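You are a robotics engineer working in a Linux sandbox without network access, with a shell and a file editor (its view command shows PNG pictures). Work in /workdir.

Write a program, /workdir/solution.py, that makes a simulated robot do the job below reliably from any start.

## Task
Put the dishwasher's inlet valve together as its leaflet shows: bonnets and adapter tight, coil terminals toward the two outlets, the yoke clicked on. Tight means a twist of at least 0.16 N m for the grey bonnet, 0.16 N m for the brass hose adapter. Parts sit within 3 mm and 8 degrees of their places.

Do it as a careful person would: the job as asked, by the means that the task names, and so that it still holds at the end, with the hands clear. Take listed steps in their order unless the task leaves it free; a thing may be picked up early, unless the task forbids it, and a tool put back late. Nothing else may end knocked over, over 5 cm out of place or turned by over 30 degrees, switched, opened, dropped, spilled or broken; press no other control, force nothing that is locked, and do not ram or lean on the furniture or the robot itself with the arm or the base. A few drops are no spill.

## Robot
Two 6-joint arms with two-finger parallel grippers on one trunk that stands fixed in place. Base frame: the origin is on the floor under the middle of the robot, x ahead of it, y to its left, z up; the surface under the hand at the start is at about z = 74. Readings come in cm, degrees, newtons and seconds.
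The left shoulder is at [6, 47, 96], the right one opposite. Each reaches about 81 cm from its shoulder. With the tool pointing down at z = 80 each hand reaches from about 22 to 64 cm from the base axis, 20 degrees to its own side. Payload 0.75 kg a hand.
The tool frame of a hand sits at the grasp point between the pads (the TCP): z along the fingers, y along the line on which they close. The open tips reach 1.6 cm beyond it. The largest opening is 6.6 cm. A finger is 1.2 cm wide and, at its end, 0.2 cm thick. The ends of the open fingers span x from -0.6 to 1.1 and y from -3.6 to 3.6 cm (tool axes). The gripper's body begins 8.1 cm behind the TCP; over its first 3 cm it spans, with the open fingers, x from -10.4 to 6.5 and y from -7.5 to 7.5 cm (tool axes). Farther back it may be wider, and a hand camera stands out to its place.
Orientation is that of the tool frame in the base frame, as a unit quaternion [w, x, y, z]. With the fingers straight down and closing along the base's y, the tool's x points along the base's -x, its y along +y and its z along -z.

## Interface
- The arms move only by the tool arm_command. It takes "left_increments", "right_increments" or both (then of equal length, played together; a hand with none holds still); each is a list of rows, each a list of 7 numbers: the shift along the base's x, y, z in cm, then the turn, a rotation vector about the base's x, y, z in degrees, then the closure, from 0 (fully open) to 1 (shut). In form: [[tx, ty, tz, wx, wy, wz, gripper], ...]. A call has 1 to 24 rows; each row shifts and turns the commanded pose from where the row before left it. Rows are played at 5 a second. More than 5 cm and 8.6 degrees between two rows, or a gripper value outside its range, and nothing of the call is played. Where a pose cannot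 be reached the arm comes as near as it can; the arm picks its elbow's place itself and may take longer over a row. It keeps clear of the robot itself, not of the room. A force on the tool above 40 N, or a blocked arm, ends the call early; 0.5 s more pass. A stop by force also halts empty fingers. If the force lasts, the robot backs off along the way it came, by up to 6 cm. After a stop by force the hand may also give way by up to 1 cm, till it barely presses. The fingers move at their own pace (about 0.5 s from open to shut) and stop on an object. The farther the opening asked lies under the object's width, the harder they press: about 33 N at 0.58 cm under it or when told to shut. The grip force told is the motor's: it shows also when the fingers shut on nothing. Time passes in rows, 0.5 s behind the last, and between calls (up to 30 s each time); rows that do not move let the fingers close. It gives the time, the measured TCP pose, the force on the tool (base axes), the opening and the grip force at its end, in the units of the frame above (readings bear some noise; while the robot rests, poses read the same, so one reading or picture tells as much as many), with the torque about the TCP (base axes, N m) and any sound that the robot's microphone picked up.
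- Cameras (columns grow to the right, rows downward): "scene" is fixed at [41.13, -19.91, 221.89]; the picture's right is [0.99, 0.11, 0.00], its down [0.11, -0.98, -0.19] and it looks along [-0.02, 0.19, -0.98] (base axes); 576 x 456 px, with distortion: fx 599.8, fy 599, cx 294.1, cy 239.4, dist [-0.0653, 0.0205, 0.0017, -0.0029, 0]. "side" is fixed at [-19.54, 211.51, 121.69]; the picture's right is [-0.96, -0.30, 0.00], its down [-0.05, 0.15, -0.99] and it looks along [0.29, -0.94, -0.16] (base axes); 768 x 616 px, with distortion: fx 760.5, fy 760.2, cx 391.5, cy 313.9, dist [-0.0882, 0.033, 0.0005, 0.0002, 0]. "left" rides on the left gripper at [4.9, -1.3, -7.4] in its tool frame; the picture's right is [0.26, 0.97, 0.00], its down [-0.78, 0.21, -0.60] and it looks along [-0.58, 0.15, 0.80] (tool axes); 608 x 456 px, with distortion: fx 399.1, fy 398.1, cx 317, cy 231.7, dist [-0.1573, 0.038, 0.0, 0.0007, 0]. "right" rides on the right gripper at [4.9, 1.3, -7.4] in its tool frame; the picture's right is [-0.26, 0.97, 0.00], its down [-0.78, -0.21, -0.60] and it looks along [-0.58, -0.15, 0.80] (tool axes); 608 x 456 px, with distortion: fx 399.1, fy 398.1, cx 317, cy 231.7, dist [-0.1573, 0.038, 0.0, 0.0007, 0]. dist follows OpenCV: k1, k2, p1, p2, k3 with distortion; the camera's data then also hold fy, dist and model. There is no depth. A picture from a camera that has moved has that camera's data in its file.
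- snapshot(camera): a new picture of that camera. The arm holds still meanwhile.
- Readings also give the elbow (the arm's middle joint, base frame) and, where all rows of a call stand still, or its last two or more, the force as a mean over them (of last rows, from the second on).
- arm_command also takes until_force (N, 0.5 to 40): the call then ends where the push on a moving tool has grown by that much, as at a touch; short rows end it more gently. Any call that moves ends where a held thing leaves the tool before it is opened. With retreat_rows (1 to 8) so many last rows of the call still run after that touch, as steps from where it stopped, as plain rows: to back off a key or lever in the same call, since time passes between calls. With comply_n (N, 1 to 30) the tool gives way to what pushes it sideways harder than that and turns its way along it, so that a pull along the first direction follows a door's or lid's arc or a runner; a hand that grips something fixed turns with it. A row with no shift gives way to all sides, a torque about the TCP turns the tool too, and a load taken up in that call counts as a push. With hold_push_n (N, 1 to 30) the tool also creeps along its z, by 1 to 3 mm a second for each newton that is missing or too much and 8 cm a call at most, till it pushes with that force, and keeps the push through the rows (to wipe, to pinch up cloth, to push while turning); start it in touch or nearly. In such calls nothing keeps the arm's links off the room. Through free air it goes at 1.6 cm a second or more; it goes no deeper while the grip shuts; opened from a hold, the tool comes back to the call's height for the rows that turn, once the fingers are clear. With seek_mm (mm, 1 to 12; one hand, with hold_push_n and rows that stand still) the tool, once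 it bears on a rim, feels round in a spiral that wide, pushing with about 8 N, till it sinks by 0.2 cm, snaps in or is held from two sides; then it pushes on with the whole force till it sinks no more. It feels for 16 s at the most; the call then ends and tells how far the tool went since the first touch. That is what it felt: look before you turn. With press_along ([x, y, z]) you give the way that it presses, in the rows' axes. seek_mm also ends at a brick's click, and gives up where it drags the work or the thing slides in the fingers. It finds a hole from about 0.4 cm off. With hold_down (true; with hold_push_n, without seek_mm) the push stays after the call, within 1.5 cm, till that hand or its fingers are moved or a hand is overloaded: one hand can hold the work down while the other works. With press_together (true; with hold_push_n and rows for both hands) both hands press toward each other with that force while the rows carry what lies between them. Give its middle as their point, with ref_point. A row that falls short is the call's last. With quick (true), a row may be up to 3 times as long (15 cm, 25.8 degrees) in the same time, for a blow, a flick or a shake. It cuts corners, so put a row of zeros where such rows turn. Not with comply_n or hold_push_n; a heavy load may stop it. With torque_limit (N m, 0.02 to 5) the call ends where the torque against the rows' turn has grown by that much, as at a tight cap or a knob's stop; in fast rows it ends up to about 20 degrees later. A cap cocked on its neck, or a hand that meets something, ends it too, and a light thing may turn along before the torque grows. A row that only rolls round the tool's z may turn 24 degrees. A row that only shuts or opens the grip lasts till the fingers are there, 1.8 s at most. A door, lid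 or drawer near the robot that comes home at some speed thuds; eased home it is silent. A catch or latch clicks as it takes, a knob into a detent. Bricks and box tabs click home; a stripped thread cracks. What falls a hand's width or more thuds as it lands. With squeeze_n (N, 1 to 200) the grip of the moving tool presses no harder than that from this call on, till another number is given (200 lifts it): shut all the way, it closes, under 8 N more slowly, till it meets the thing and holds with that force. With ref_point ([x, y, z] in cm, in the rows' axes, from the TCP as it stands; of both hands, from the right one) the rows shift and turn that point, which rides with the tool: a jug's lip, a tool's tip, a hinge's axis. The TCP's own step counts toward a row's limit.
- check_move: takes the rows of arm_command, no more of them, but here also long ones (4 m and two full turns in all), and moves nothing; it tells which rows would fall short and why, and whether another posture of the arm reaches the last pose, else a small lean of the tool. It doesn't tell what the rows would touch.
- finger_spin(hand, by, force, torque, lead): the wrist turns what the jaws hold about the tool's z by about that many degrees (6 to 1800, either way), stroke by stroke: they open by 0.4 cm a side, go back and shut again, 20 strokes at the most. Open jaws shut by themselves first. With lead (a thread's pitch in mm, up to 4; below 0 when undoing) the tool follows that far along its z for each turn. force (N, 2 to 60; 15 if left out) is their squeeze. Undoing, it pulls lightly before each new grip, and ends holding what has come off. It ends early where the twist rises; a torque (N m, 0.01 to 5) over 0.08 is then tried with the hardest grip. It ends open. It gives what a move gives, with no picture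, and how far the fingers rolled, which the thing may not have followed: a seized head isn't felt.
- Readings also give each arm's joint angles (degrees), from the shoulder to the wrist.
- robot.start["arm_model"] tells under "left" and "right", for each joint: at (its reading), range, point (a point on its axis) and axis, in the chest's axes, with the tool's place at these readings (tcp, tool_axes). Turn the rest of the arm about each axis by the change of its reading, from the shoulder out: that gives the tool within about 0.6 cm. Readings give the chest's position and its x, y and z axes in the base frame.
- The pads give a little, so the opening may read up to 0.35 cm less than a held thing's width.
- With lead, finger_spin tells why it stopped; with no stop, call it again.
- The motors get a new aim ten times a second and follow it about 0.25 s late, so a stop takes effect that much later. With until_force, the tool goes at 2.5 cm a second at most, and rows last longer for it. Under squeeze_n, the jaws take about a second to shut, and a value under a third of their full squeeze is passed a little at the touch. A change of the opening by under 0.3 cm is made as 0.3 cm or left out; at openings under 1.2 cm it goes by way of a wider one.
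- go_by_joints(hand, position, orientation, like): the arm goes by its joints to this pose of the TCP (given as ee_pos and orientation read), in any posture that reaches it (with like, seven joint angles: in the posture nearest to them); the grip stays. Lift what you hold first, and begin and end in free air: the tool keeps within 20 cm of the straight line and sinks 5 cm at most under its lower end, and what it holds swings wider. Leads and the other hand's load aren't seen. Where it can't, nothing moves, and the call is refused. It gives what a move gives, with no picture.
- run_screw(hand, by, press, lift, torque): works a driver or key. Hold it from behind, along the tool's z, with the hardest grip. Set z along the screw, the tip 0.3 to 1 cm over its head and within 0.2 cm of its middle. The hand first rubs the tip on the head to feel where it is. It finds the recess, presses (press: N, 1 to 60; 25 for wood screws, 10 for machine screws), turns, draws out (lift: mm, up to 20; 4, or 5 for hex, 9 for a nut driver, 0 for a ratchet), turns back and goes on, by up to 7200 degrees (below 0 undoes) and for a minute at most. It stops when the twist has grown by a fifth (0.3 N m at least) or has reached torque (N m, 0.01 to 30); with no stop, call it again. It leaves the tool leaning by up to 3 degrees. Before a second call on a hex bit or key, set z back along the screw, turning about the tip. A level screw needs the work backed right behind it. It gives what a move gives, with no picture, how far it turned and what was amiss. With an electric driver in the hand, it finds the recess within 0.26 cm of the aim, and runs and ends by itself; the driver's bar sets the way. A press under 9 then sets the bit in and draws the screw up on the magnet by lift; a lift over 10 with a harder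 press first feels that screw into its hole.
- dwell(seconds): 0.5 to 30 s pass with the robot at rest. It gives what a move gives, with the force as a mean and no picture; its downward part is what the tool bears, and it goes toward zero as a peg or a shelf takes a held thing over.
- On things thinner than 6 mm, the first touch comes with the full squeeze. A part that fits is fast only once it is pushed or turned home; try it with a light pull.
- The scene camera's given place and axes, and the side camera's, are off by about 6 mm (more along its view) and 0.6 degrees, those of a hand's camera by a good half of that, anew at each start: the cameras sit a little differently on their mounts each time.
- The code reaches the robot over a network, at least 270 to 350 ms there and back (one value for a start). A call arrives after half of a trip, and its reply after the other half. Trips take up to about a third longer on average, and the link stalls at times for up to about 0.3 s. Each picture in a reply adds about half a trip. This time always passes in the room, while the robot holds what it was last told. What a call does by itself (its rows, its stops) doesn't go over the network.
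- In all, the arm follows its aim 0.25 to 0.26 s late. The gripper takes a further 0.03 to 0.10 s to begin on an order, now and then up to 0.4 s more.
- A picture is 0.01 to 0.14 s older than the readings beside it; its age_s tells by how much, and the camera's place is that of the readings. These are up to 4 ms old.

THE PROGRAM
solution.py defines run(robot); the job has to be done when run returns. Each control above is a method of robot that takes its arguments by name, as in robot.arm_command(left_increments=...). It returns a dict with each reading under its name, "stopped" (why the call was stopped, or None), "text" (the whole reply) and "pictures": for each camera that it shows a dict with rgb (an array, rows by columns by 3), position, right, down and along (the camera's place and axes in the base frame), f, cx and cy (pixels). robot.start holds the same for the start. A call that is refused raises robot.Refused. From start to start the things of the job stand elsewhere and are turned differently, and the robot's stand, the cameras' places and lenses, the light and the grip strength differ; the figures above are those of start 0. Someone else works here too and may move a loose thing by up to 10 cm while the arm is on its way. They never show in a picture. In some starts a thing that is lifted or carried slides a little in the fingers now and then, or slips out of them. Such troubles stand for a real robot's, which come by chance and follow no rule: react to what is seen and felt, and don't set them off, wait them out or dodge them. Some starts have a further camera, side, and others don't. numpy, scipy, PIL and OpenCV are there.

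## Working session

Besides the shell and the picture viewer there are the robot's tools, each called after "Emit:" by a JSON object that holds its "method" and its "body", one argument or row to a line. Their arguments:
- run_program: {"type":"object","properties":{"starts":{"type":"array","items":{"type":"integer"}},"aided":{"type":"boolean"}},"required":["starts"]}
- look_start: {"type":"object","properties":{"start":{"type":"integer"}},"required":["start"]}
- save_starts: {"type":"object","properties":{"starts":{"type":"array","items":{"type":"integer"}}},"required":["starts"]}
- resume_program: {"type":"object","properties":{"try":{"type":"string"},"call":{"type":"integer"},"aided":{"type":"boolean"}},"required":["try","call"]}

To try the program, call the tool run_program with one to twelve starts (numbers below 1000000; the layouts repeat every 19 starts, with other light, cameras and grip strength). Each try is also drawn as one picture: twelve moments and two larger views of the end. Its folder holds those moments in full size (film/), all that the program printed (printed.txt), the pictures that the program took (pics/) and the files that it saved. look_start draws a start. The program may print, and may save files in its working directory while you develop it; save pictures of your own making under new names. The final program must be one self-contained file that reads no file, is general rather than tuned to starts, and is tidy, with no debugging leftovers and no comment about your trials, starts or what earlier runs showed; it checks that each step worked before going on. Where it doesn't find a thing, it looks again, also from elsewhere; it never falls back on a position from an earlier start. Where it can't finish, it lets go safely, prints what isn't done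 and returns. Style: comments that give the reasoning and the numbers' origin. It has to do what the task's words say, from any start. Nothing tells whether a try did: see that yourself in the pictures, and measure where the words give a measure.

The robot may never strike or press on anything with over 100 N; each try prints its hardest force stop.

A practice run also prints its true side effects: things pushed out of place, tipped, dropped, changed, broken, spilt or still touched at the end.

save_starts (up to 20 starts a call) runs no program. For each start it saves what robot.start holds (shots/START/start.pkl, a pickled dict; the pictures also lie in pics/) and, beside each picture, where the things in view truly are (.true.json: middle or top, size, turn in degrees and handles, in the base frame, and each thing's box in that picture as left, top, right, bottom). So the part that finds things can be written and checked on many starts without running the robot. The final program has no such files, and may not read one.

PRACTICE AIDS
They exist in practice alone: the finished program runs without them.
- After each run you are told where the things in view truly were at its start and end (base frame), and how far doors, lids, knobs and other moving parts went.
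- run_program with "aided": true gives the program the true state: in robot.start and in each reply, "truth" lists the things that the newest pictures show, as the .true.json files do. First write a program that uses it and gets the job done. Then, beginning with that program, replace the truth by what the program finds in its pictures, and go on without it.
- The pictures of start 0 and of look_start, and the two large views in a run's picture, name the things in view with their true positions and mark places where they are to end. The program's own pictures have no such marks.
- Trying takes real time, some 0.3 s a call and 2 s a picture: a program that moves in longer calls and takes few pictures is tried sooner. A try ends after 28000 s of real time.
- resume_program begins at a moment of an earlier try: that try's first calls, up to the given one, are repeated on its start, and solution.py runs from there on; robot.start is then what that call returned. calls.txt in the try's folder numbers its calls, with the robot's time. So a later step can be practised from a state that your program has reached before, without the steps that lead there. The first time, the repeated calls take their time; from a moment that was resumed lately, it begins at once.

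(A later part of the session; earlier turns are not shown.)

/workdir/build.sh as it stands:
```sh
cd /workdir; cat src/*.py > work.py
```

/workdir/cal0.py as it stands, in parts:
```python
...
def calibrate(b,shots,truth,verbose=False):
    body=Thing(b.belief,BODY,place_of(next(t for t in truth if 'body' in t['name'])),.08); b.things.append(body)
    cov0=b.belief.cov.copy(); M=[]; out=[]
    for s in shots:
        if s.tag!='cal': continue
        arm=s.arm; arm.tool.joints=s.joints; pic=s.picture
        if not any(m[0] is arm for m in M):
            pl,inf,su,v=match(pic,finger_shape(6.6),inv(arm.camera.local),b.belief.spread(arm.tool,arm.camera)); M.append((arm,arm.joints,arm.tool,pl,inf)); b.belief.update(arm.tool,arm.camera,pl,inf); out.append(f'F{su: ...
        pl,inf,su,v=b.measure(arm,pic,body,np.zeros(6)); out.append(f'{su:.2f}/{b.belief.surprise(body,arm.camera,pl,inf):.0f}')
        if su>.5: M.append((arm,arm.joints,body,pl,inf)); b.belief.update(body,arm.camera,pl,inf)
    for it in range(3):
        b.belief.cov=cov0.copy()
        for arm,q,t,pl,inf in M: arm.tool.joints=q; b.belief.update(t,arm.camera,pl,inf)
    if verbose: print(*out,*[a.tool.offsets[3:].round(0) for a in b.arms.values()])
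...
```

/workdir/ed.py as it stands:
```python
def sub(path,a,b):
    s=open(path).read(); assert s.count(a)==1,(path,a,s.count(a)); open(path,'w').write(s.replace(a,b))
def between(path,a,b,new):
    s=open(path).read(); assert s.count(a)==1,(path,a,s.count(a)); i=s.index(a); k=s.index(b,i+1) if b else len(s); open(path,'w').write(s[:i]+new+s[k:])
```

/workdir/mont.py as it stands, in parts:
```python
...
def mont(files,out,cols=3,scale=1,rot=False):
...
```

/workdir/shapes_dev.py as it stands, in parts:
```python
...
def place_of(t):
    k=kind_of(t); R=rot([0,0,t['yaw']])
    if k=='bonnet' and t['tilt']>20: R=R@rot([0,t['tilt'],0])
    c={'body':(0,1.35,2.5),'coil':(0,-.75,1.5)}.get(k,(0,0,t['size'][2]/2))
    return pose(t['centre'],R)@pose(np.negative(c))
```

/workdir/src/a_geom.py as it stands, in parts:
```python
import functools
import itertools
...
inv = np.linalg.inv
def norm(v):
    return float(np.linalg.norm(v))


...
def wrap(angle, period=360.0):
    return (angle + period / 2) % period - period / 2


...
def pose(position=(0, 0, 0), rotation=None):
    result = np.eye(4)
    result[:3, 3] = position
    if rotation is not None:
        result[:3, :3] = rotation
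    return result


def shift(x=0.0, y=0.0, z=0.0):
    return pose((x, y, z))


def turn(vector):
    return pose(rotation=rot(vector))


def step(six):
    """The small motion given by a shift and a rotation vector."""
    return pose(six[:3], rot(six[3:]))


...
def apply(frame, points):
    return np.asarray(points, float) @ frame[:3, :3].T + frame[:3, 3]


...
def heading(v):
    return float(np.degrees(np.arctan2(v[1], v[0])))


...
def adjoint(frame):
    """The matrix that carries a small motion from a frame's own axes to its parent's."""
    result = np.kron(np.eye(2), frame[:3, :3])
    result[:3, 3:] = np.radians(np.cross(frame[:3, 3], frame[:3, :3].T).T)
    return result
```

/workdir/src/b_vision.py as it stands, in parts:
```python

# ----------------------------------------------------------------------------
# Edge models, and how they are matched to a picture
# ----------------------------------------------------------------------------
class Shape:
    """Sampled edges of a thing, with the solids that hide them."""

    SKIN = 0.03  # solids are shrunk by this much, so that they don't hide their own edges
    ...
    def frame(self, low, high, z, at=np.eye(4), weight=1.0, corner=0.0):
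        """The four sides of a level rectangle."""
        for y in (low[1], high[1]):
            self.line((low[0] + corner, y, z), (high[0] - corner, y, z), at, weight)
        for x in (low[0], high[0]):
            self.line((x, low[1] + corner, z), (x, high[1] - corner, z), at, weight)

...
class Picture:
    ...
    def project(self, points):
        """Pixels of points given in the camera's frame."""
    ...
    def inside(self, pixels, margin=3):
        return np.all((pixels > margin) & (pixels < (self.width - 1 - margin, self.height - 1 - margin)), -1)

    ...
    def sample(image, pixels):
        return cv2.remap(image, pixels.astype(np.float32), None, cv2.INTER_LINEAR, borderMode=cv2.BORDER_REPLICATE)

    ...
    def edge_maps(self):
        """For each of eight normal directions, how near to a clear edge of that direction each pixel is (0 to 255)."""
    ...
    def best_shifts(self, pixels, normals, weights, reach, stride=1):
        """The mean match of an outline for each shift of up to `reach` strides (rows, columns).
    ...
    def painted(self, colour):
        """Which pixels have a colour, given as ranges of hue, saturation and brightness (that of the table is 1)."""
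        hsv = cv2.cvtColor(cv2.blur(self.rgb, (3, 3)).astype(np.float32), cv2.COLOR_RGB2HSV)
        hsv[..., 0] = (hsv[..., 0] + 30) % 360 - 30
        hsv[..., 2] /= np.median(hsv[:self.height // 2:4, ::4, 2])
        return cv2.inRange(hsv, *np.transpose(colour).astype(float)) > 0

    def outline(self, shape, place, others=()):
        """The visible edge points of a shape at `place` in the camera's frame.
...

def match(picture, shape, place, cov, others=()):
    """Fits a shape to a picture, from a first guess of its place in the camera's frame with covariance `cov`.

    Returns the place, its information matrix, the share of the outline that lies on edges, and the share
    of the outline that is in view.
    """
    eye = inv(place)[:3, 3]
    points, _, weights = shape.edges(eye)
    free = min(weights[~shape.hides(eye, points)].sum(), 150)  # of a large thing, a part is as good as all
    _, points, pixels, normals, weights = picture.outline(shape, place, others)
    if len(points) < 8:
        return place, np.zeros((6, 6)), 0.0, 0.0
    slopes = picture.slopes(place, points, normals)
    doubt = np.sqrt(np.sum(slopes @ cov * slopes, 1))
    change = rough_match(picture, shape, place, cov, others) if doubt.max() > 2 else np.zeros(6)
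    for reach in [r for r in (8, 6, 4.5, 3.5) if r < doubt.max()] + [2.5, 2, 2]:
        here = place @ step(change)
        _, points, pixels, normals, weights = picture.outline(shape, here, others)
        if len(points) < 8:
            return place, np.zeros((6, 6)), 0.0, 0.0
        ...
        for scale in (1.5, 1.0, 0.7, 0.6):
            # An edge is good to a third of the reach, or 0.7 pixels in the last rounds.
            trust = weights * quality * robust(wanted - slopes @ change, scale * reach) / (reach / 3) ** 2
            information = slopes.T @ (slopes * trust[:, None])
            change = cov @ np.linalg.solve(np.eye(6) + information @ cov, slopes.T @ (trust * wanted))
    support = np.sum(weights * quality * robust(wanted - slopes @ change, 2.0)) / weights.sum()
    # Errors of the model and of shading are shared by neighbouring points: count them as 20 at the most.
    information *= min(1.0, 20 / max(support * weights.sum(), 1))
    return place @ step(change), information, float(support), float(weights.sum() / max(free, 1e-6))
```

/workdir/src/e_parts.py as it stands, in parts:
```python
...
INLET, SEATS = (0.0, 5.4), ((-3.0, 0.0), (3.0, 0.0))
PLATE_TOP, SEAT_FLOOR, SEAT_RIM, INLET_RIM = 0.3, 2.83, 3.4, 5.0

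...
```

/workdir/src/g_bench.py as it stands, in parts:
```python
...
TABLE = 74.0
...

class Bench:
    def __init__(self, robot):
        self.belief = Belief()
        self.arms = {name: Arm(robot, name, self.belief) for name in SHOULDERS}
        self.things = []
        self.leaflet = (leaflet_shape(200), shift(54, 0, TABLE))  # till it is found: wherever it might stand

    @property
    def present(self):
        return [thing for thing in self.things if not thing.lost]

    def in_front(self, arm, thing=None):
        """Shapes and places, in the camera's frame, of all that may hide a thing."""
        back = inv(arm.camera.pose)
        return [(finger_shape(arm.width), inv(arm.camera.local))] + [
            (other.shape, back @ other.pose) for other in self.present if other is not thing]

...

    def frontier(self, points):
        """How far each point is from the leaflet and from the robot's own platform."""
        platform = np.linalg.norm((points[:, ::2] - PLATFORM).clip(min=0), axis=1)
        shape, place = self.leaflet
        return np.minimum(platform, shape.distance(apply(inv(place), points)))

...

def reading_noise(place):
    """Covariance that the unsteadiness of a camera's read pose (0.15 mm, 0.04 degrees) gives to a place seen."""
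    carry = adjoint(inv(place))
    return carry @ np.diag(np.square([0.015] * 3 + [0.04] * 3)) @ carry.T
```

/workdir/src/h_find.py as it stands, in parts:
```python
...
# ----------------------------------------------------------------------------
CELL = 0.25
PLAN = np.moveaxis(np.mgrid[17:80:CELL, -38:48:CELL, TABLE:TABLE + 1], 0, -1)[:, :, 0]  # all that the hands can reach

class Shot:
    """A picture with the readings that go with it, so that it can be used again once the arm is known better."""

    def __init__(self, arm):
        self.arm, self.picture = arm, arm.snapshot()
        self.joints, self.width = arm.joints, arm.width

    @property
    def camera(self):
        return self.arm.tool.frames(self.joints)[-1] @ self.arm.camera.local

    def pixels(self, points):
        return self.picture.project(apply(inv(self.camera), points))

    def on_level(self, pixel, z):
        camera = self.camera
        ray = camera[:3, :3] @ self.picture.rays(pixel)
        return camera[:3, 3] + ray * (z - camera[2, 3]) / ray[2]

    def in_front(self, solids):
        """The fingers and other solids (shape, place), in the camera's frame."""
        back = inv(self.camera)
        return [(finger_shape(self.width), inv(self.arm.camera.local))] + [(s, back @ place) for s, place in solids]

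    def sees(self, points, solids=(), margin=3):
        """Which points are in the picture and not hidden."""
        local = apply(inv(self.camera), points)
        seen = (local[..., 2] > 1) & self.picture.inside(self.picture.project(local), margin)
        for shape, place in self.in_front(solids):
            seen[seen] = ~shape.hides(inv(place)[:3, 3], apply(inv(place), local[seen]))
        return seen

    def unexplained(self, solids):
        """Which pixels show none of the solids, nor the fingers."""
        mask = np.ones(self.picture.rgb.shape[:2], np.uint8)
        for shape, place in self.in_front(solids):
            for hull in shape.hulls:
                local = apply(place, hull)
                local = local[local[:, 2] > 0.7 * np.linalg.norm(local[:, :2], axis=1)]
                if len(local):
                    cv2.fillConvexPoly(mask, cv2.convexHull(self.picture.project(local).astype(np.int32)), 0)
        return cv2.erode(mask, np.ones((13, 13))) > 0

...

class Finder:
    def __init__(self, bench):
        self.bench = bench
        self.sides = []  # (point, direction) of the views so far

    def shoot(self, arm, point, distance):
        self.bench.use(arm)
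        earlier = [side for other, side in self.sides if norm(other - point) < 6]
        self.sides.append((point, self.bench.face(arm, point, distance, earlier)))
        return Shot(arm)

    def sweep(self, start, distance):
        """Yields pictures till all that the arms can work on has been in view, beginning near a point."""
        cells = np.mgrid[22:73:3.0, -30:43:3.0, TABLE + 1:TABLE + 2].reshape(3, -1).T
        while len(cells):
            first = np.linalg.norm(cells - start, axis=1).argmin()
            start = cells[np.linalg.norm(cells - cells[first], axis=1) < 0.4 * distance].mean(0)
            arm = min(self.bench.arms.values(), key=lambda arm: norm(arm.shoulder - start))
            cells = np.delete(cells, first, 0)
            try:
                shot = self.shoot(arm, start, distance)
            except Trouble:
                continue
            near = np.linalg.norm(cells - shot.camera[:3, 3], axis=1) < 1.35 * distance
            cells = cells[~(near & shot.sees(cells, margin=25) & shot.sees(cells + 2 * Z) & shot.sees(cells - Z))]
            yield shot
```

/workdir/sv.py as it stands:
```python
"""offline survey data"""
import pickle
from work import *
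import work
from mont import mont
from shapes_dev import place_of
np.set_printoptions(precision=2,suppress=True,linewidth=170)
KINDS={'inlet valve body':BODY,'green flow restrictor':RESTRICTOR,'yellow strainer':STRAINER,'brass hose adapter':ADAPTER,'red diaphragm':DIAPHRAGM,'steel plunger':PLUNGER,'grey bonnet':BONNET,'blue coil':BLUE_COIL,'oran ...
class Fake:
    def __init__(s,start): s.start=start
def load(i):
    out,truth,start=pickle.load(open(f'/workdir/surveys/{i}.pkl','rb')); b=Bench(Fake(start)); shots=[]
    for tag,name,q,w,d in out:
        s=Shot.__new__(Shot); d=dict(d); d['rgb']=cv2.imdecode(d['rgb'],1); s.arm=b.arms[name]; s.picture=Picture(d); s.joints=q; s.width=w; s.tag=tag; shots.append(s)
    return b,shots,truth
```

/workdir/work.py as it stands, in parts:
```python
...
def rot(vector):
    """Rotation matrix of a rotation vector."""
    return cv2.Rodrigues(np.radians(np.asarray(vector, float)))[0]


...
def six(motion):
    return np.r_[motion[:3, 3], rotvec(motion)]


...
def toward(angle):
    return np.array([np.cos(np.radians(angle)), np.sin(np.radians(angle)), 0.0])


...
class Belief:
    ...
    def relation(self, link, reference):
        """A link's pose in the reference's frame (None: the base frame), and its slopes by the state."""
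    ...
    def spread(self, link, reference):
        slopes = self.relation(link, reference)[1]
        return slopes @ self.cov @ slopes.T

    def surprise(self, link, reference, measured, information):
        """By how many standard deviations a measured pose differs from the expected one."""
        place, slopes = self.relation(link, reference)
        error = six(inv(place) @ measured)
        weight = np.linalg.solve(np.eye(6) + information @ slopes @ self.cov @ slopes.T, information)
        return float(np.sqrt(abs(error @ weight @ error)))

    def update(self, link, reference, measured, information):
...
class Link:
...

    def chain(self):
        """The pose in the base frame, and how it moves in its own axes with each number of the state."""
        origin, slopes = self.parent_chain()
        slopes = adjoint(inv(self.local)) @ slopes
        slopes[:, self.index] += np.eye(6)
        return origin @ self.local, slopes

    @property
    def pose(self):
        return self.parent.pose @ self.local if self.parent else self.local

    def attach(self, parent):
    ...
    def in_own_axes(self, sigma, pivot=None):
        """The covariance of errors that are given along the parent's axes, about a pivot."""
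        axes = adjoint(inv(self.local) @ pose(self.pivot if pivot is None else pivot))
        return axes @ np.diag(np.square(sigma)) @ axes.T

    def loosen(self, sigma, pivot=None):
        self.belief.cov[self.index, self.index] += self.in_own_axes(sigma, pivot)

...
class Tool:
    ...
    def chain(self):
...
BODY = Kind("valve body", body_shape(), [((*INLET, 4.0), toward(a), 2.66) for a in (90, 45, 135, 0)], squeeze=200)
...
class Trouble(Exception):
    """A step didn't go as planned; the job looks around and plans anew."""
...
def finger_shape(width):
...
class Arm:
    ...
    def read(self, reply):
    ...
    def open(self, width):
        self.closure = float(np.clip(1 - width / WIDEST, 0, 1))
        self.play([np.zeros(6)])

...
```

View /workdir/v/a.png

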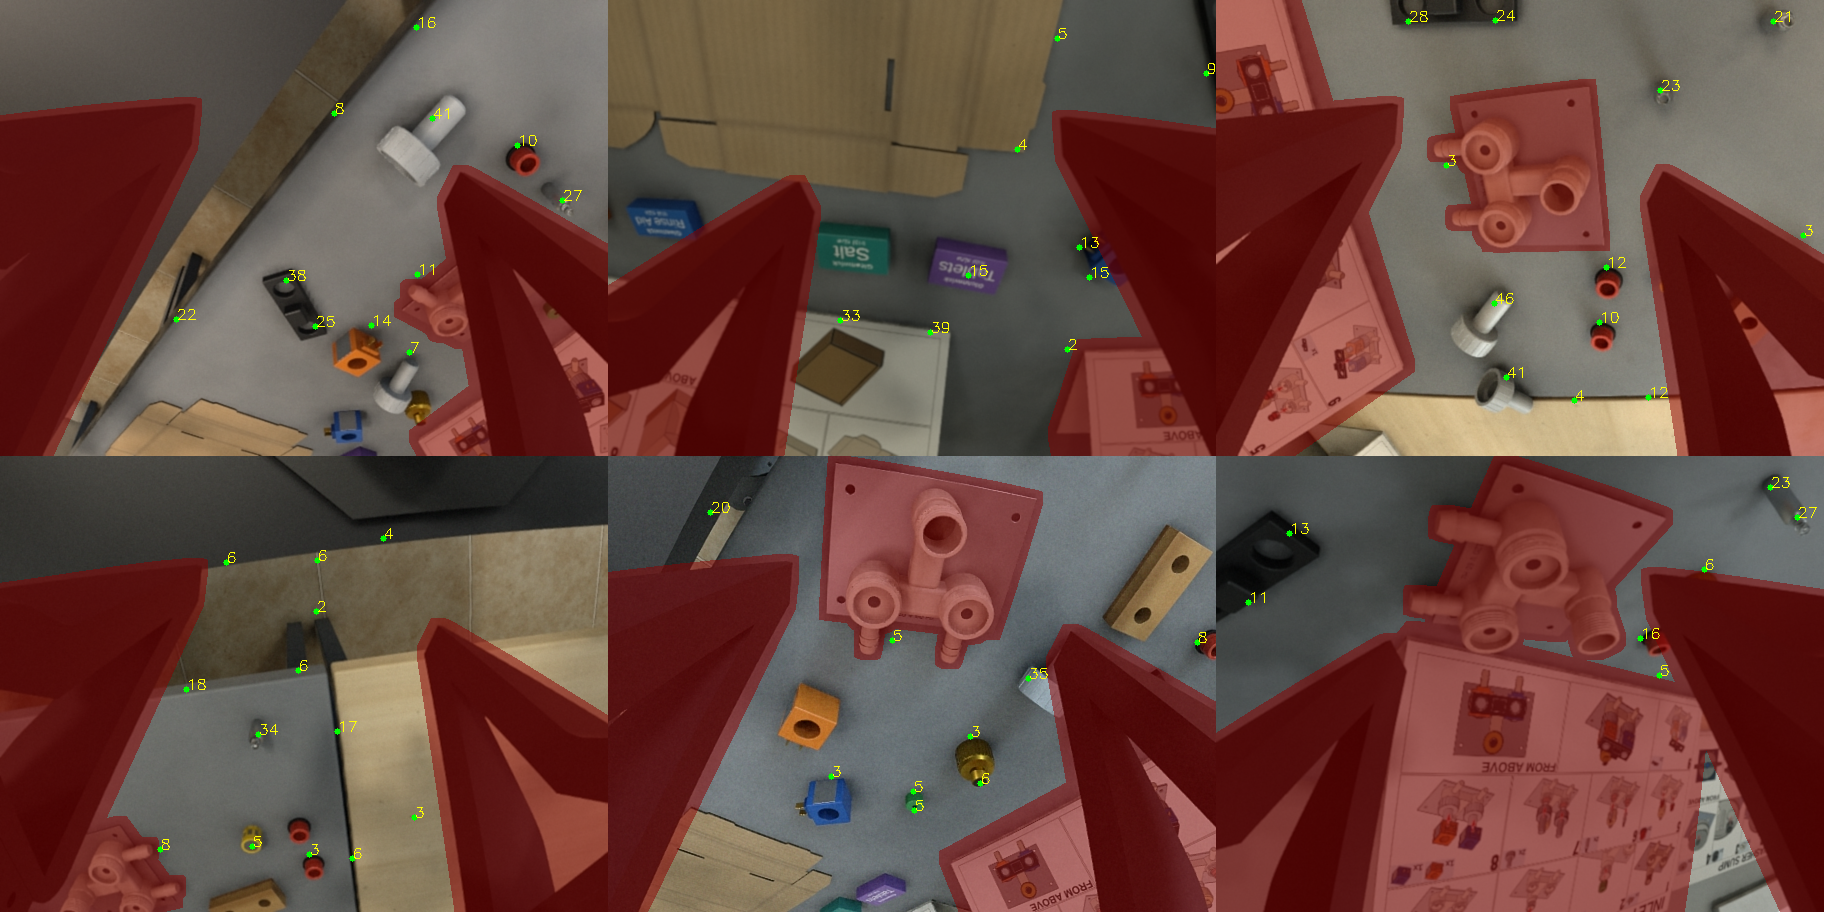

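```bash
cd /workdir && python3 - <<'E'
from ed import *
s=open('src/h_find.py').read(); i=s.index('CELL = 0.25'); k=s.index('class Finder')
shot=s[i:k]; open('src/h_find.py','w').write(s[:i]+s[k:])
a=shot.index('class Shot:'); b=shot.index('    def unexplained(')
head=shot[:a]; base=shot[a:b]; rest=shot[b:]
base=base.replace('''    @property
    def camera(self):
''','''    def chain(self):
        """The camera's chain as it stood then; with this, a shot can serve the filter as a reference."""
        tool = self.arm.tool
        now, tool.joints = tool.joints, self.joints
        result = self.arm.camera.chain()
        tool.joints = now
        return result

    @property
    def camera(self):
''')
sub('src/g_bench.py','class Bench:',base+'\nclass Bench:')
between('src/g_bench.py','    def in_front(self, arm, thing=None):','    def frontier(','''    def solids(self, thing=None):
        """Shapes and places of all that may hide a thing."""
        return [(other.shape, other.pose) for other in self.present if other is not thing]

    def measure(self, shot, thing, slack):
        """Matches a thing near its expected place, allowing it to have strayed by `slack` (sigmas in its parent)."""
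        place = self.belief.relation(thing, shot)[0]
        cov = 2 * self.belief.spread(thing, shot) + thing.in_own_axes(slack) + reading_noise(place)
        return match(shot.picture, thing.shape, place, cov, shot.in_front(self.solids(thing)))

    def check(self, shot, thing):
        """Corrects a thing's place by a picture. True if it is there, False if it isn't, None if it can't be told."""
        slack = thing.slack()
        seen = self.measure(shot, thing, slack)
        if seen.in_view < 0.2:
            return None
        if seen.support < 0.62:
            wider = self.measure(shot, thing, 5 * slack)
            if wider.support > seen.support + 0.12:
                seen, slack = wider, 3 * slack
        if seen.support < 0.38:
            return None if seen.in_view < 0.45 else False
        if self.belief.surprise(thing, shot, seen.place, seen.information) > 3.5:
            thing.loosen(2 * slack)
        self.belief.update(thing, shot, seen.place, seen.information)
        return True

    def look(self, arm, *focus):
        """Takes a picture and corrects the places of some things by it; each has to be about where it should."""
        shot = Shot(arm)
        for thing in focus:
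            if self.check(shot, thing) is False:
                thing.lost = thing is not arm.held
                raise Trouble(f"the {thing.kind.name} isn't where it should be")
        return shot

''')
s=open('src/g_bench.py').read(); i=s.index('def reading_noise'); rn=s[i:]; open('src/g_bench.py','w').write(s[:i].rstrip()+'\n')
sub('src/b_vision.py','def match(picture',rn+'''

# place: in the camera's frame. support: the share of the visible outline that lies on edges.
# in_view: the visible share of the outline.
Match = collections.namedtuple("Match", "place information support in_view")


def match(picture''')
sub('src/a_geom.py','import functools','import collections\nimport functools')
sub('src/b_vision.py','''    """Fits a shape to a picture, from a first guess of its place in the camera's frame with covariance `cov`.

    Returns the place, its information matrix, the share of the outline that lies on edges, and the share
    of the outline that is in view.
    """''','''    """Fits a shape to a picture, from a first guess of its place in the camera's frame with covariance `cov`."""''')
s=open('src/b_vision.py').read().replace('return place, np.zeros((6, 6)), 0.0, 0.0','return Match(place, np.zeros((6, 6)), 0.0, 0.0)')
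s=s.replace('''    return place @ step(change), information, float(support), float(weights.sum() / max(free, 1e-6))''','''    information = np.linalg.solve(np.eye(6) + information @ reading_noise(place), information)
    return Match(place @ step(change), information, float(support), float(weights.sum() / max(free, 1e-6)))''')
open('src/b_vision.py','w').write(s)
open('src/h_find.py','w').write('''

# ----------------------------------------------------------------------------
# Finding things
# ----------------------------------------------------------------------------
'''+head+'''def covered(shot, solids):
    """Which pixels the solids cover; they are given as (shape, place in the camera's frame)."""
    mask = np.zeros(shot.picture.rgb.shape[:2], np.uint8)
    for shape, place in solids:
        for hull in shape.hulls:
            local = apply(place, hull)
            local = local[local[:, 2] > 0.7 * np.linalg.norm(local[:, :2], axis=1)]
            if len(local):
                cv2.fillConvexPoly(mask, cv2.convexHull(shot.picture.project(local).astype(np.int32)), 1)
    return mask


def grown(mask, pixels):
    return cv2.dilate(mask, np.ones((2 * pixels + 1,) * 2)) > 0


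class Search:
    """The search for one kind of thing in one picture, around the solids (shape, place) that are known."""

    def __init__(self, shot, kind, solids):
        self.shot, self.picture, self.kind = shot, shot.picture, kind
        self.others = shot.in_front(solids)
        self.free = ~grown(covered(shot, self.others), 6)
        self.painted = self.picture.painted(kind.colour)

    def spots(self):
        """Where there are edges in the kind's colour with plain table around them, as (how clearly, point)."""
        points = PLAN + self.kind.middle[2] * Z
        local = apply(inv(self.shot.camera), points)
        pixels = self.picture.project(local)
        seen = self.picture.inside(pixels) & (local[..., 2] > 1) & (np.linalg.norm(local, axis=2) < 45)
        edges = self.picture.edge_maps.max(0) * self.free / np.float32(255)
        own, others = (self.picture.sample(edges * mask, pixels) * seen for mask in (self.painted, ~self.painted))
        scale = min(self.kind.radius, 0.8 * self.kind.size) / CELL
        blobs = cv2.GaussianBlur(own, (0, 0), 0.55 * scale) - cv2.GaussianBlur(own + 0.5 * others, (0, 0), 1.5 * scale)
        peaks = seen & (blobs > 0.03) & (blobs == cv2.dilate(blobs, np.ones((2 * int(scale) + 1,) * 2)))
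        return list(zip(blobs[peaks], points[peaks]))

    def guesses(self, spot):
        """The places near a spot at which the kind's outline fits best, at most one for each rest and quarter turn."""
        shot, kind, back = self.shot, self.kind, inv(self.shot.camera)
        per_cm = self.picture.focal[0] / norm(apply(back, spot))
        stride = int(kind.radius * per_cm / 35) + 1
        reach = int((0.8 + 0.3 * kind.radius) * per_cm / stride)
        found = {}
        for number, (rest, _) in enumerate(kind.rests):
            plumb = abs(rest[2, 2]) > 0.99
            for yaw in np.arange(0, 360 / len(kind.spins) if plumb else 360, 15 if kind.round and plumb else 7.5):
                place = shift(*spot[:2], TABLE) @ turn(yaw * Z) @ rest
                _, _, pixels, normals, weights = self.picture.outline(kind.shape, back @ place, self.others)
                if len(pixels) < 12:
                    continue
                scores = self.picture.best_shifts(pixels, normals, weights, reach, stride)
                moved = (np.array(np.unravel_index(scores.argmax(), scores.shape))[::-1] - reach) * stride
                middle = apply(place, kind.middle)
                place = pose(shot.on_level(shot.pixels(middle) + moved, middle[2]) - middle) @ place
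                if scores.max() > found.get((number, yaw // 90), (0,))[0]:
                    found[number, yaw // 90] = scores.max(), place
        return [place for _, place in sorted(found.values(), key=lambda guess: -guess[0])[:5]]

    def rate(self, place, askew):
        """Fits a guess, for a camera that may be `askew` degrees off. Returns (merit, match)."""
        kind = self.kind
        axes = adjoint(inv(place) @ pose(apply(place, kind.middle)))
        sigma = (0.2 + 0.05 * askew, 0.2 + 0.05 * askew, 0.3 * askew, askew, askew, 4)
        seen = match(self.picture, kind.shape, inv(self.shot.camera) @ place, axes @ np.diag(np.square(sigma)) @ axes.T,
                     self.others)
        mask = covered(self.shot, [(kind.shape, seen.place)])
        within, around = self.free & (mask > 0), self.free & grown(mask, 12) & ~grown(mask, 4)
        colour = np.sum(self.painted & within) / (within.sum() + 1)
        spill = np.sum(self.painted & around) / (around.sum() + 1)
        clutter = np.sum(self.picture.edge_maps.max(0)[around]) / 255 / (around.sum() + 1)
        return seen, colour, spill, clutter


'''+open('src/h_find.py').read().split('# ----------------------------------------------------------------------------\n')[-1])
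sub('src/g_bench.py','(finger_shape(self.width), inv(self.arm.camera.local))] + [(s, back @ place) for s, place in solids]','(finger_shape(round(self.width, 1)), inv(self.arm.camera.local))] + [\n            (shape, back @ place) for shape, place in solids]')
sub('cal0.py','b.measure(arm,pic,body,np.zeros(6))','b.measure(s,body,np.zeros(6))')
E
sh build.sh; cat > fb.py <<'E'
from cal0 import *
for i in range(19):
    b,shots,truth=load(i); T=place_of(next(t for t in truth if 'body' in t['name'])); t0=time.time()
    S=[Search(s,BODY,[]) for s in shots if s.tag=='sweep']
    spots=sorted([(v,p,s) for s in S for v,p in s.spots()],key=lambda x:-x[0]); out=[]
    for v,p,s in spots[:7]:
        G=s.guesses(p)
        if not G: continue
        r=max((s.rate(g,5) for g in G[:3]),key=lambda r:r[0].support); W=s.shot.camera@r[0].place
        ok=norm((W-T)[:2,3])<7 and abs(wrap(heading(W[:3,0])-heading(T[:3,0])))<15
        out.append(f"{'*' if ok else ' '}{v*100:.0f}:s{r[0].support:.2f}v{min(r[0].in_view,9):.1f}c{r[3]:.2f}")
    print(i,len(spots),'%.0fs'%(time.time()-t0),*out)
E
time python3 fb.py
```

```text
0 34 3s *37:s0.84v3.6c0.09  31:s0.26v3.5c0.53  24:s0.18v3.4c0.29  24:s0.35v3.5c0.54  23:s0.36v3.4c0.39  20:s0.21v3.4c0.43  20:s0.36v3.1c0.23
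1 36 3s *41:s0.81v3.6c0.22  28:s0.29v2.9c0.45  27:s0.29v2.9c0.27  26:s0.29v3.4c0.42  25:s0.31v3.4c0.36  24:s0.30v2.5c0.17  23:s0.27v3.5c0.40
2 35 3s *40:s0.83v3.4c0.07 *36:s0.83v3.1c0.20 *35:s0.83v3.4c0.05  31:s0.28v3.5c0.48  28:s0.28v3.5c0.48 *28:s0.86v3.6c0.11  28:s0.30v3.1c0.55
3 38 3s *38:s0.81v3.4c0.12 *28:s0.87v3.6c0.07  28:s0.27v3.5c0.45  26:s0.30v3.4c0.40  26:s0.40v3.3c0.44  22:s0.27v3.0c0.58  22:s0.21v2.3c0.26
4 42 3s *42:s0.79v3.6c0.29 *36:s0.80v3.3c0.25  32:s0.26v3.6c0.35  32:s0.27v3.4c0.56 *32:s0.83v3.8c0.16 *31:s0.65v3.1c0.17 *30:s0.85v3.6c0.13
5 32 3s *42:s0.84v3.5c0.31 *34:s0.82v3.6c0.08  33:s0.31v3.5c0.49  29:s0.26v3.5c0.29  26:s0.32v3.5c0.57  22:s0.28v3.0c0.46  22:s0.23v2.0c0.37
6 33 3s *40:s0.79v3.6c0.18 *27:s0.81v3.6c0.05 *25:s0.31v3.0c0.50  25:s0.34v2.9c0.51  21:s0.21v3.4c0.46  20:s0.21v3.4c0.49  19:s0.22v2.4c0.11
7 30 3s *31:s0.76v3.1c0.12 *29:s0.72v3.0c0.09  27:s0.27v3.6c0.40 *26:s0.79v3.5c0.13  25:s0.24v2.8c0.23  24:s0.24v3.5c0.38  22:s0.24v3.7c0.24
8 39 3s *35:s0.79v3.5c0.04 *29:s0.85v3.6c0.06  25:s0.22v3.2c0.47  23:s0.19v3.5c0.40  22:s0.17v3.4c0.29  20:s0.25v2.6c0.32 *20:s0.84v3.4c0.08
9 31 3s *34:s0.81v3.4c0.08  28:s0.31v2.0c0.31  28:s0.25v3.4c0.57 *28:s0.87v3.6c0.10  25:s0.28v2.9c0.58 *23:s0.88v3.6c0.13 *23:s0.76v2.3c0.08
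10 33 3s *38:s0.84v3.7c0.21 *28:s0.67v1.9c0.25 *28:s0.80v2.8c0.20  24:s0.34v2.7c0.34  24:s0.28v3.3c0.56  23:s0.27v3.7c0.39 *21:s0.86v2.8c0.10
11 36 3s *41:s0.82v3.7c0.18  29:s0.34v3.4c0.45  25:s0.32v3.4c0.39  24:s0.33v3.1c0.61  23:s0.19v2.9c0.27  21:s0.22v3.6c0.44  21:s0.18v3.7c0.15
12 34 3s *38:s0.76v3.5c0.08 *37:s0.88v3.4c0.04  30:s0.27v3.4c0.52  26:s0.30v3.3c0.42 *22:s0.78v3.1c0.10  22:s0.26v3.2c0.44  19:s0.15v3.4c0.36
13 32 3s *38:s0.79v3.6c0.12 *34:s0.87v3.7c0.12  29:s0.21v3.6c0.37  29:s0.35v3.5c0.52  28:s0.31v3.5c0.32  24:s0.26v2.6c0.46 *23:s0.84v3.4c0.23
14 35 3s *36:s0.85v3.3c0.13 *34:s0.68v3.1c0.17 *34:s0.72v3.5c0.04 *29:s0.83v3.7c0.15  27:s0.26v2.7c0.55  25:s0.38v3.4c0.51  24:s0.29v3.5c0.45
15 47 3s *42:s0.81v3.6c0.14  38:s0.32v3.2c0.49 *36:s0.80v3.7c0.29  29:s0.29v3.5c0.34  29:s0.31v3.4c0.56  28:s0.25v3.4c0.57  27:s0.27v3.5c0.50
16 40 3s *31:s0.86v3.0c0.10  29:s0.33v3.5c0.39 *26:s0.80v3.4c0.06  26:s0.24v3.5c0.44 *26:s0.83v3.6c0.08  23:s0.22v3.7c0.20  22:s0.24v3.4c0.28
17 28 3s *37:s0.79v3.8c0.12 *32:s0.83v3.5c0.18  30:s0.35v3.4c0.41 *28:s0.80v3.5c0.09  26:s0.29v3.0c0.38  26:s0.39v2.7c0.42  25:s0.28v3.4c0.46
18 38 3s *37:s0.83v3.6c0.19 *31:s0.83v2.3c0.18  30:s0.23v3.5c0.38  24:s0.36v3.0c0.32  23:s0.35v3.3c0.54  22:s0.27v3.1c0.34  21:s0.19v3.1c0.48
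real	1m4.594s
user	1m4.284s
sys	0m0.467s
```

```bash
cd /workdir && python3 - <<'E'
from ed import *
sub('src/h_find.py','class Finder:','''def leaflet_place(shots):
    """The middle of the leaflet's foot line, which is a long step from the grey table to white card; or None."""
    steps, counts = np.zeros((2, *PLAN.shape[:2]), np.float32)
    for shot in shots:
        seen = shot.sees(PLAN)
        level = np.log(shot.picture.sample(cv2.blur(shot.picture.rgb, (3, 3)).min(2), shot.pixels(PLAN)) + 5.0)
        both = seen[4:] & seen[:-4]
        steps[2:-2] += both * np.clip((level[4:] - level[:-4]) / 0.3, -1, 1)
        counts[2:-2] += both
    steps /= np.maximum(counts, 1)
    best = (0.3, None)
    for yaw in np.arange(-30, 30.1, 1.0):
        along = np.arange(-LEAFLET_WIDTH / 2, LEAFLET_WIDTH / 2, CELL)[:, None] * toward(yaw + 90)[:2] / CELL
        line = np.zeros((len(along) + 1,) * 2, np.float32)
        line[tuple(np.round(along + len(along) // 2).astype(int).T)] = 1 / len(along)
        scores = cv2.filter2D(steps, -1, line, borderType=cv2.BORDER_CONSTANT) * (PLAN[..., 0] > 45)
        if scores.max() > best[0]:
            best = (scores.max(), pose(PLAN.reshape(-1, 3)[scores.argmax()], rot(yaw * Z)))
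    return best


class Finder:''')
sub('src/e_parts.py','PLATE_TOP, SEAT_FLOOR','LEAFLET_WIDTH = 42.0\nPLATE_TOP, SEAT_FLOOR')
E
sh build.sh; cat > fl.py <<'E'
from cal0 import *
ims=[]
for i in range(19):
    b,shots,truth=load(i); calibrate(b,shots,truth); t0=time.time()
    L=next(t for t in truth if t['name']=='valve leaflet'); lp=pose((*L['centre'][:2],74),rot((L['yaw']+90)*Z))@shift(-9.65)
    s,p=leaflet_place(shots); print(i,'%.2f %.1fs'%(s,time.time()-t0),six(inv(lp)@p)[[0,1,5]])
    G=np.mgrid[13:0:-.1,21:-21:-.1]; u=G[0]; P=apply(lp,np.stack([u*.45,G[1],u*.893],-1))
    best=max(shots,key=lambda s:s.sees(P[:,150:]).sum()); ims.append(best.picture.sample(best.picture.rgb,best.pixels(P))[:,:,::-1])
mont(ims,'v/a.png',4)
E
time python3 fl.py
```

```text
Traceback (most recent call last):
  File "<stdin>", line 2, in <module>
  File "/workdir/ed.py", line 2, in sub
    s=open(path).read(); assert s.count(a)==1,(path,a,s.count(a)); open(path,'w').write(s.replace(a,b))
                                ^^^^^^^^^^^^^
AssertionError: ('src/h_find.py', 'class Finder:', 0)
Traceback (most recent call last):
  File "/workdir/fl.py", line 6, in <module>
    s,p=leaflet_place(shots); print(i,'%.2f %.1fs'%(s,time.time()-t0),six(inv(lp)@p)[[0,1,5]])
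        ^^^^^^^^^^^^^
NameError: name 'leaflet_place' is not defined. Did you mean: 'leaflet_shape'?

real	0m1.600s
user	0m1.656s
sys	0m0.167s
```

View /workdir/v/a.png

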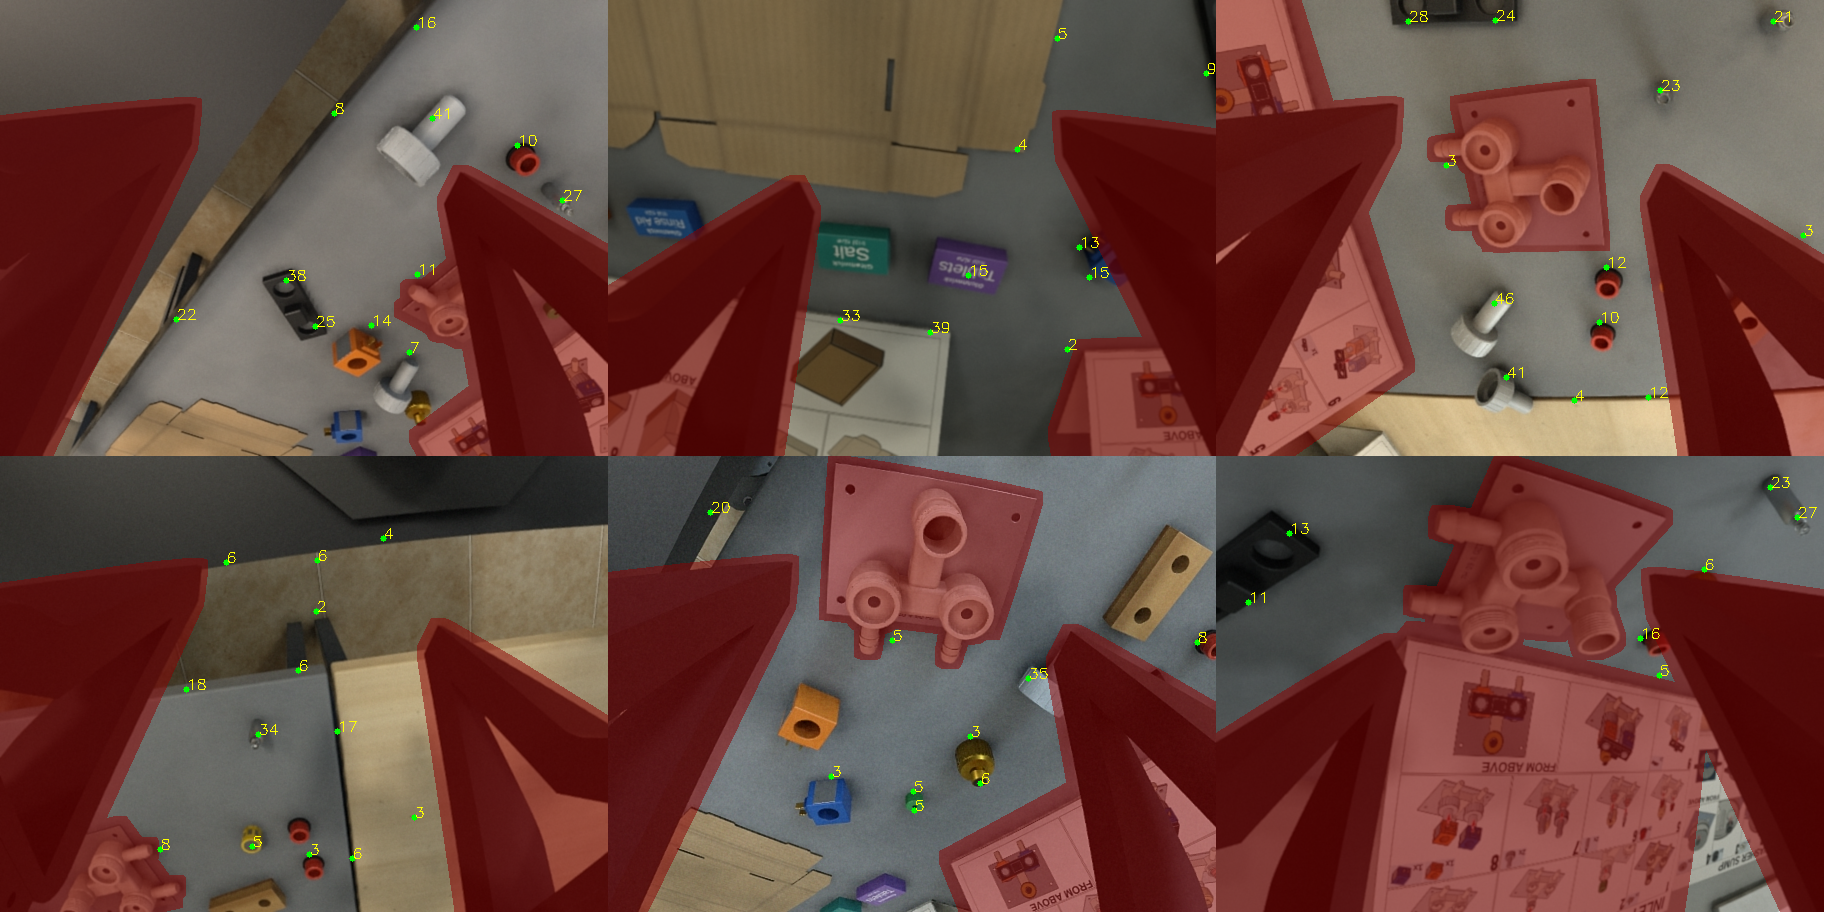

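```bash
cd /workdir && cat >> src/h_find.py <<'E'
def leaflet_place(shots):
    """The middle of the leaflet's foot line, which is a long step from the grey table to white card; or None."""
    steps, counts = np.zeros((2, *PLAN.shape[:2]), np.float32)
    for shot in shots:
        seen = shot.sees(PLAN)
        level = np.log(shot.picture.sample(cv2.blur(shot.picture.rgb, (3, 3)).min(2), shot.pixels(PLAN)) + 5.0)
        both = seen[4:] & seen[:-4]
        steps[2:-2] += both * np.clip((level[4:] - level[:-4]) / 0.3, -1, 1)
        counts[2:-2] += both
    steps /= np.maximum(counts, 1)
    best = (0.3, None)
    for yaw in np.arange(-30, 30.1, 1.0):
        along = np.arange(-LEAFLET_WIDTH / 2, LEAFLET_WIDTH / 2, CELL)[:, None] * toward(yaw + 90)[:2] / CELL
        line = np.zeros((len(along) + 1,) * 2, np.float32)
        line[tuple(np.round(along + len(along) // 2).astype(int).T)] = 1 / len(along)
        scores = cv2.filter2D(steps, -1, line, borderType=cv2.BORDER_CONSTANT) * (PLAN[..., 0] > 45)
        if scores.max() > best[0]:
            best = (scores.max(), pose(PLAN.reshape(-1, 3)[scores.argmax()], rot(yaw * Z)))
    return best


class Finder:
    pass
E
python3 - <<'E'
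from ed import *
sub('src/e_parts.py','PLATE_TOP, SEAT_FLOOR, SEAT_RIM, INLET_RIM =','LEAFLET_WIDTH = 42.0\nPLATE_TOP, SEAT_FLOOR, SEAT_RIM, INLET_RIM =')
E
sh build.sh; git init -q 2>/dev/null; printf 'runs\nshots\nsurveys\nv\n__pycache__\npics\nstart0\n*.pkl\n' > .gitignore; git add -A >/dev/null 2>&1; git -c user.name=a -c user.email=a@b commit -qm wip; time python3 fl.py
```

```text
0 0.90 1.0s [0.68 0.96 0.  ]
1 0.94 1.0s [ 0.58 -0.8  -1.  ]
2 0.84 1.0s [0.7 0.3 1. ]
3 0.82 1.1s [ 0.83 -0.54 -1.  ]
4 0.89 1.1s [0.75 0.5  0.  ]
5 0.95 1.1s [ 0.6   0.51 -0.  ]
6 0.96 1.1s [0.38 0.24 1.  ]
7 0.79 1.1s [ 0.52  0.67 -1.  ]
8 0.91 1.1s [0.59 1.42 0.  ]
9 0.80 1.0s [0.51 0.36 0.  ]
10 0.83 1.0s [0.53 0.7  1.  ]
11 0.93 1.1s [ 0.67  0.91 -0.  ]
12 0.82 1.1s [ 0.76  0.41 -1.  ]
13 0.91 1.1s [ 0.64  0.13 -0.  ]
14 0.87 1.1s [ 0.83  0.89 -1.  ]
15 0.97 1.2s [ 0.58 -0.08  0.  ]
16 0.80 1.1s [ 0.43 -0.02  1.  ]
17 0.83 1.1s [0.88 0.64 0.  ]
18 0.94 1.0s [0.61 0.35 0.  ]bash: git: command not found

real	0m45.625s
user	1m4.725s
sys	0m1.057s
```

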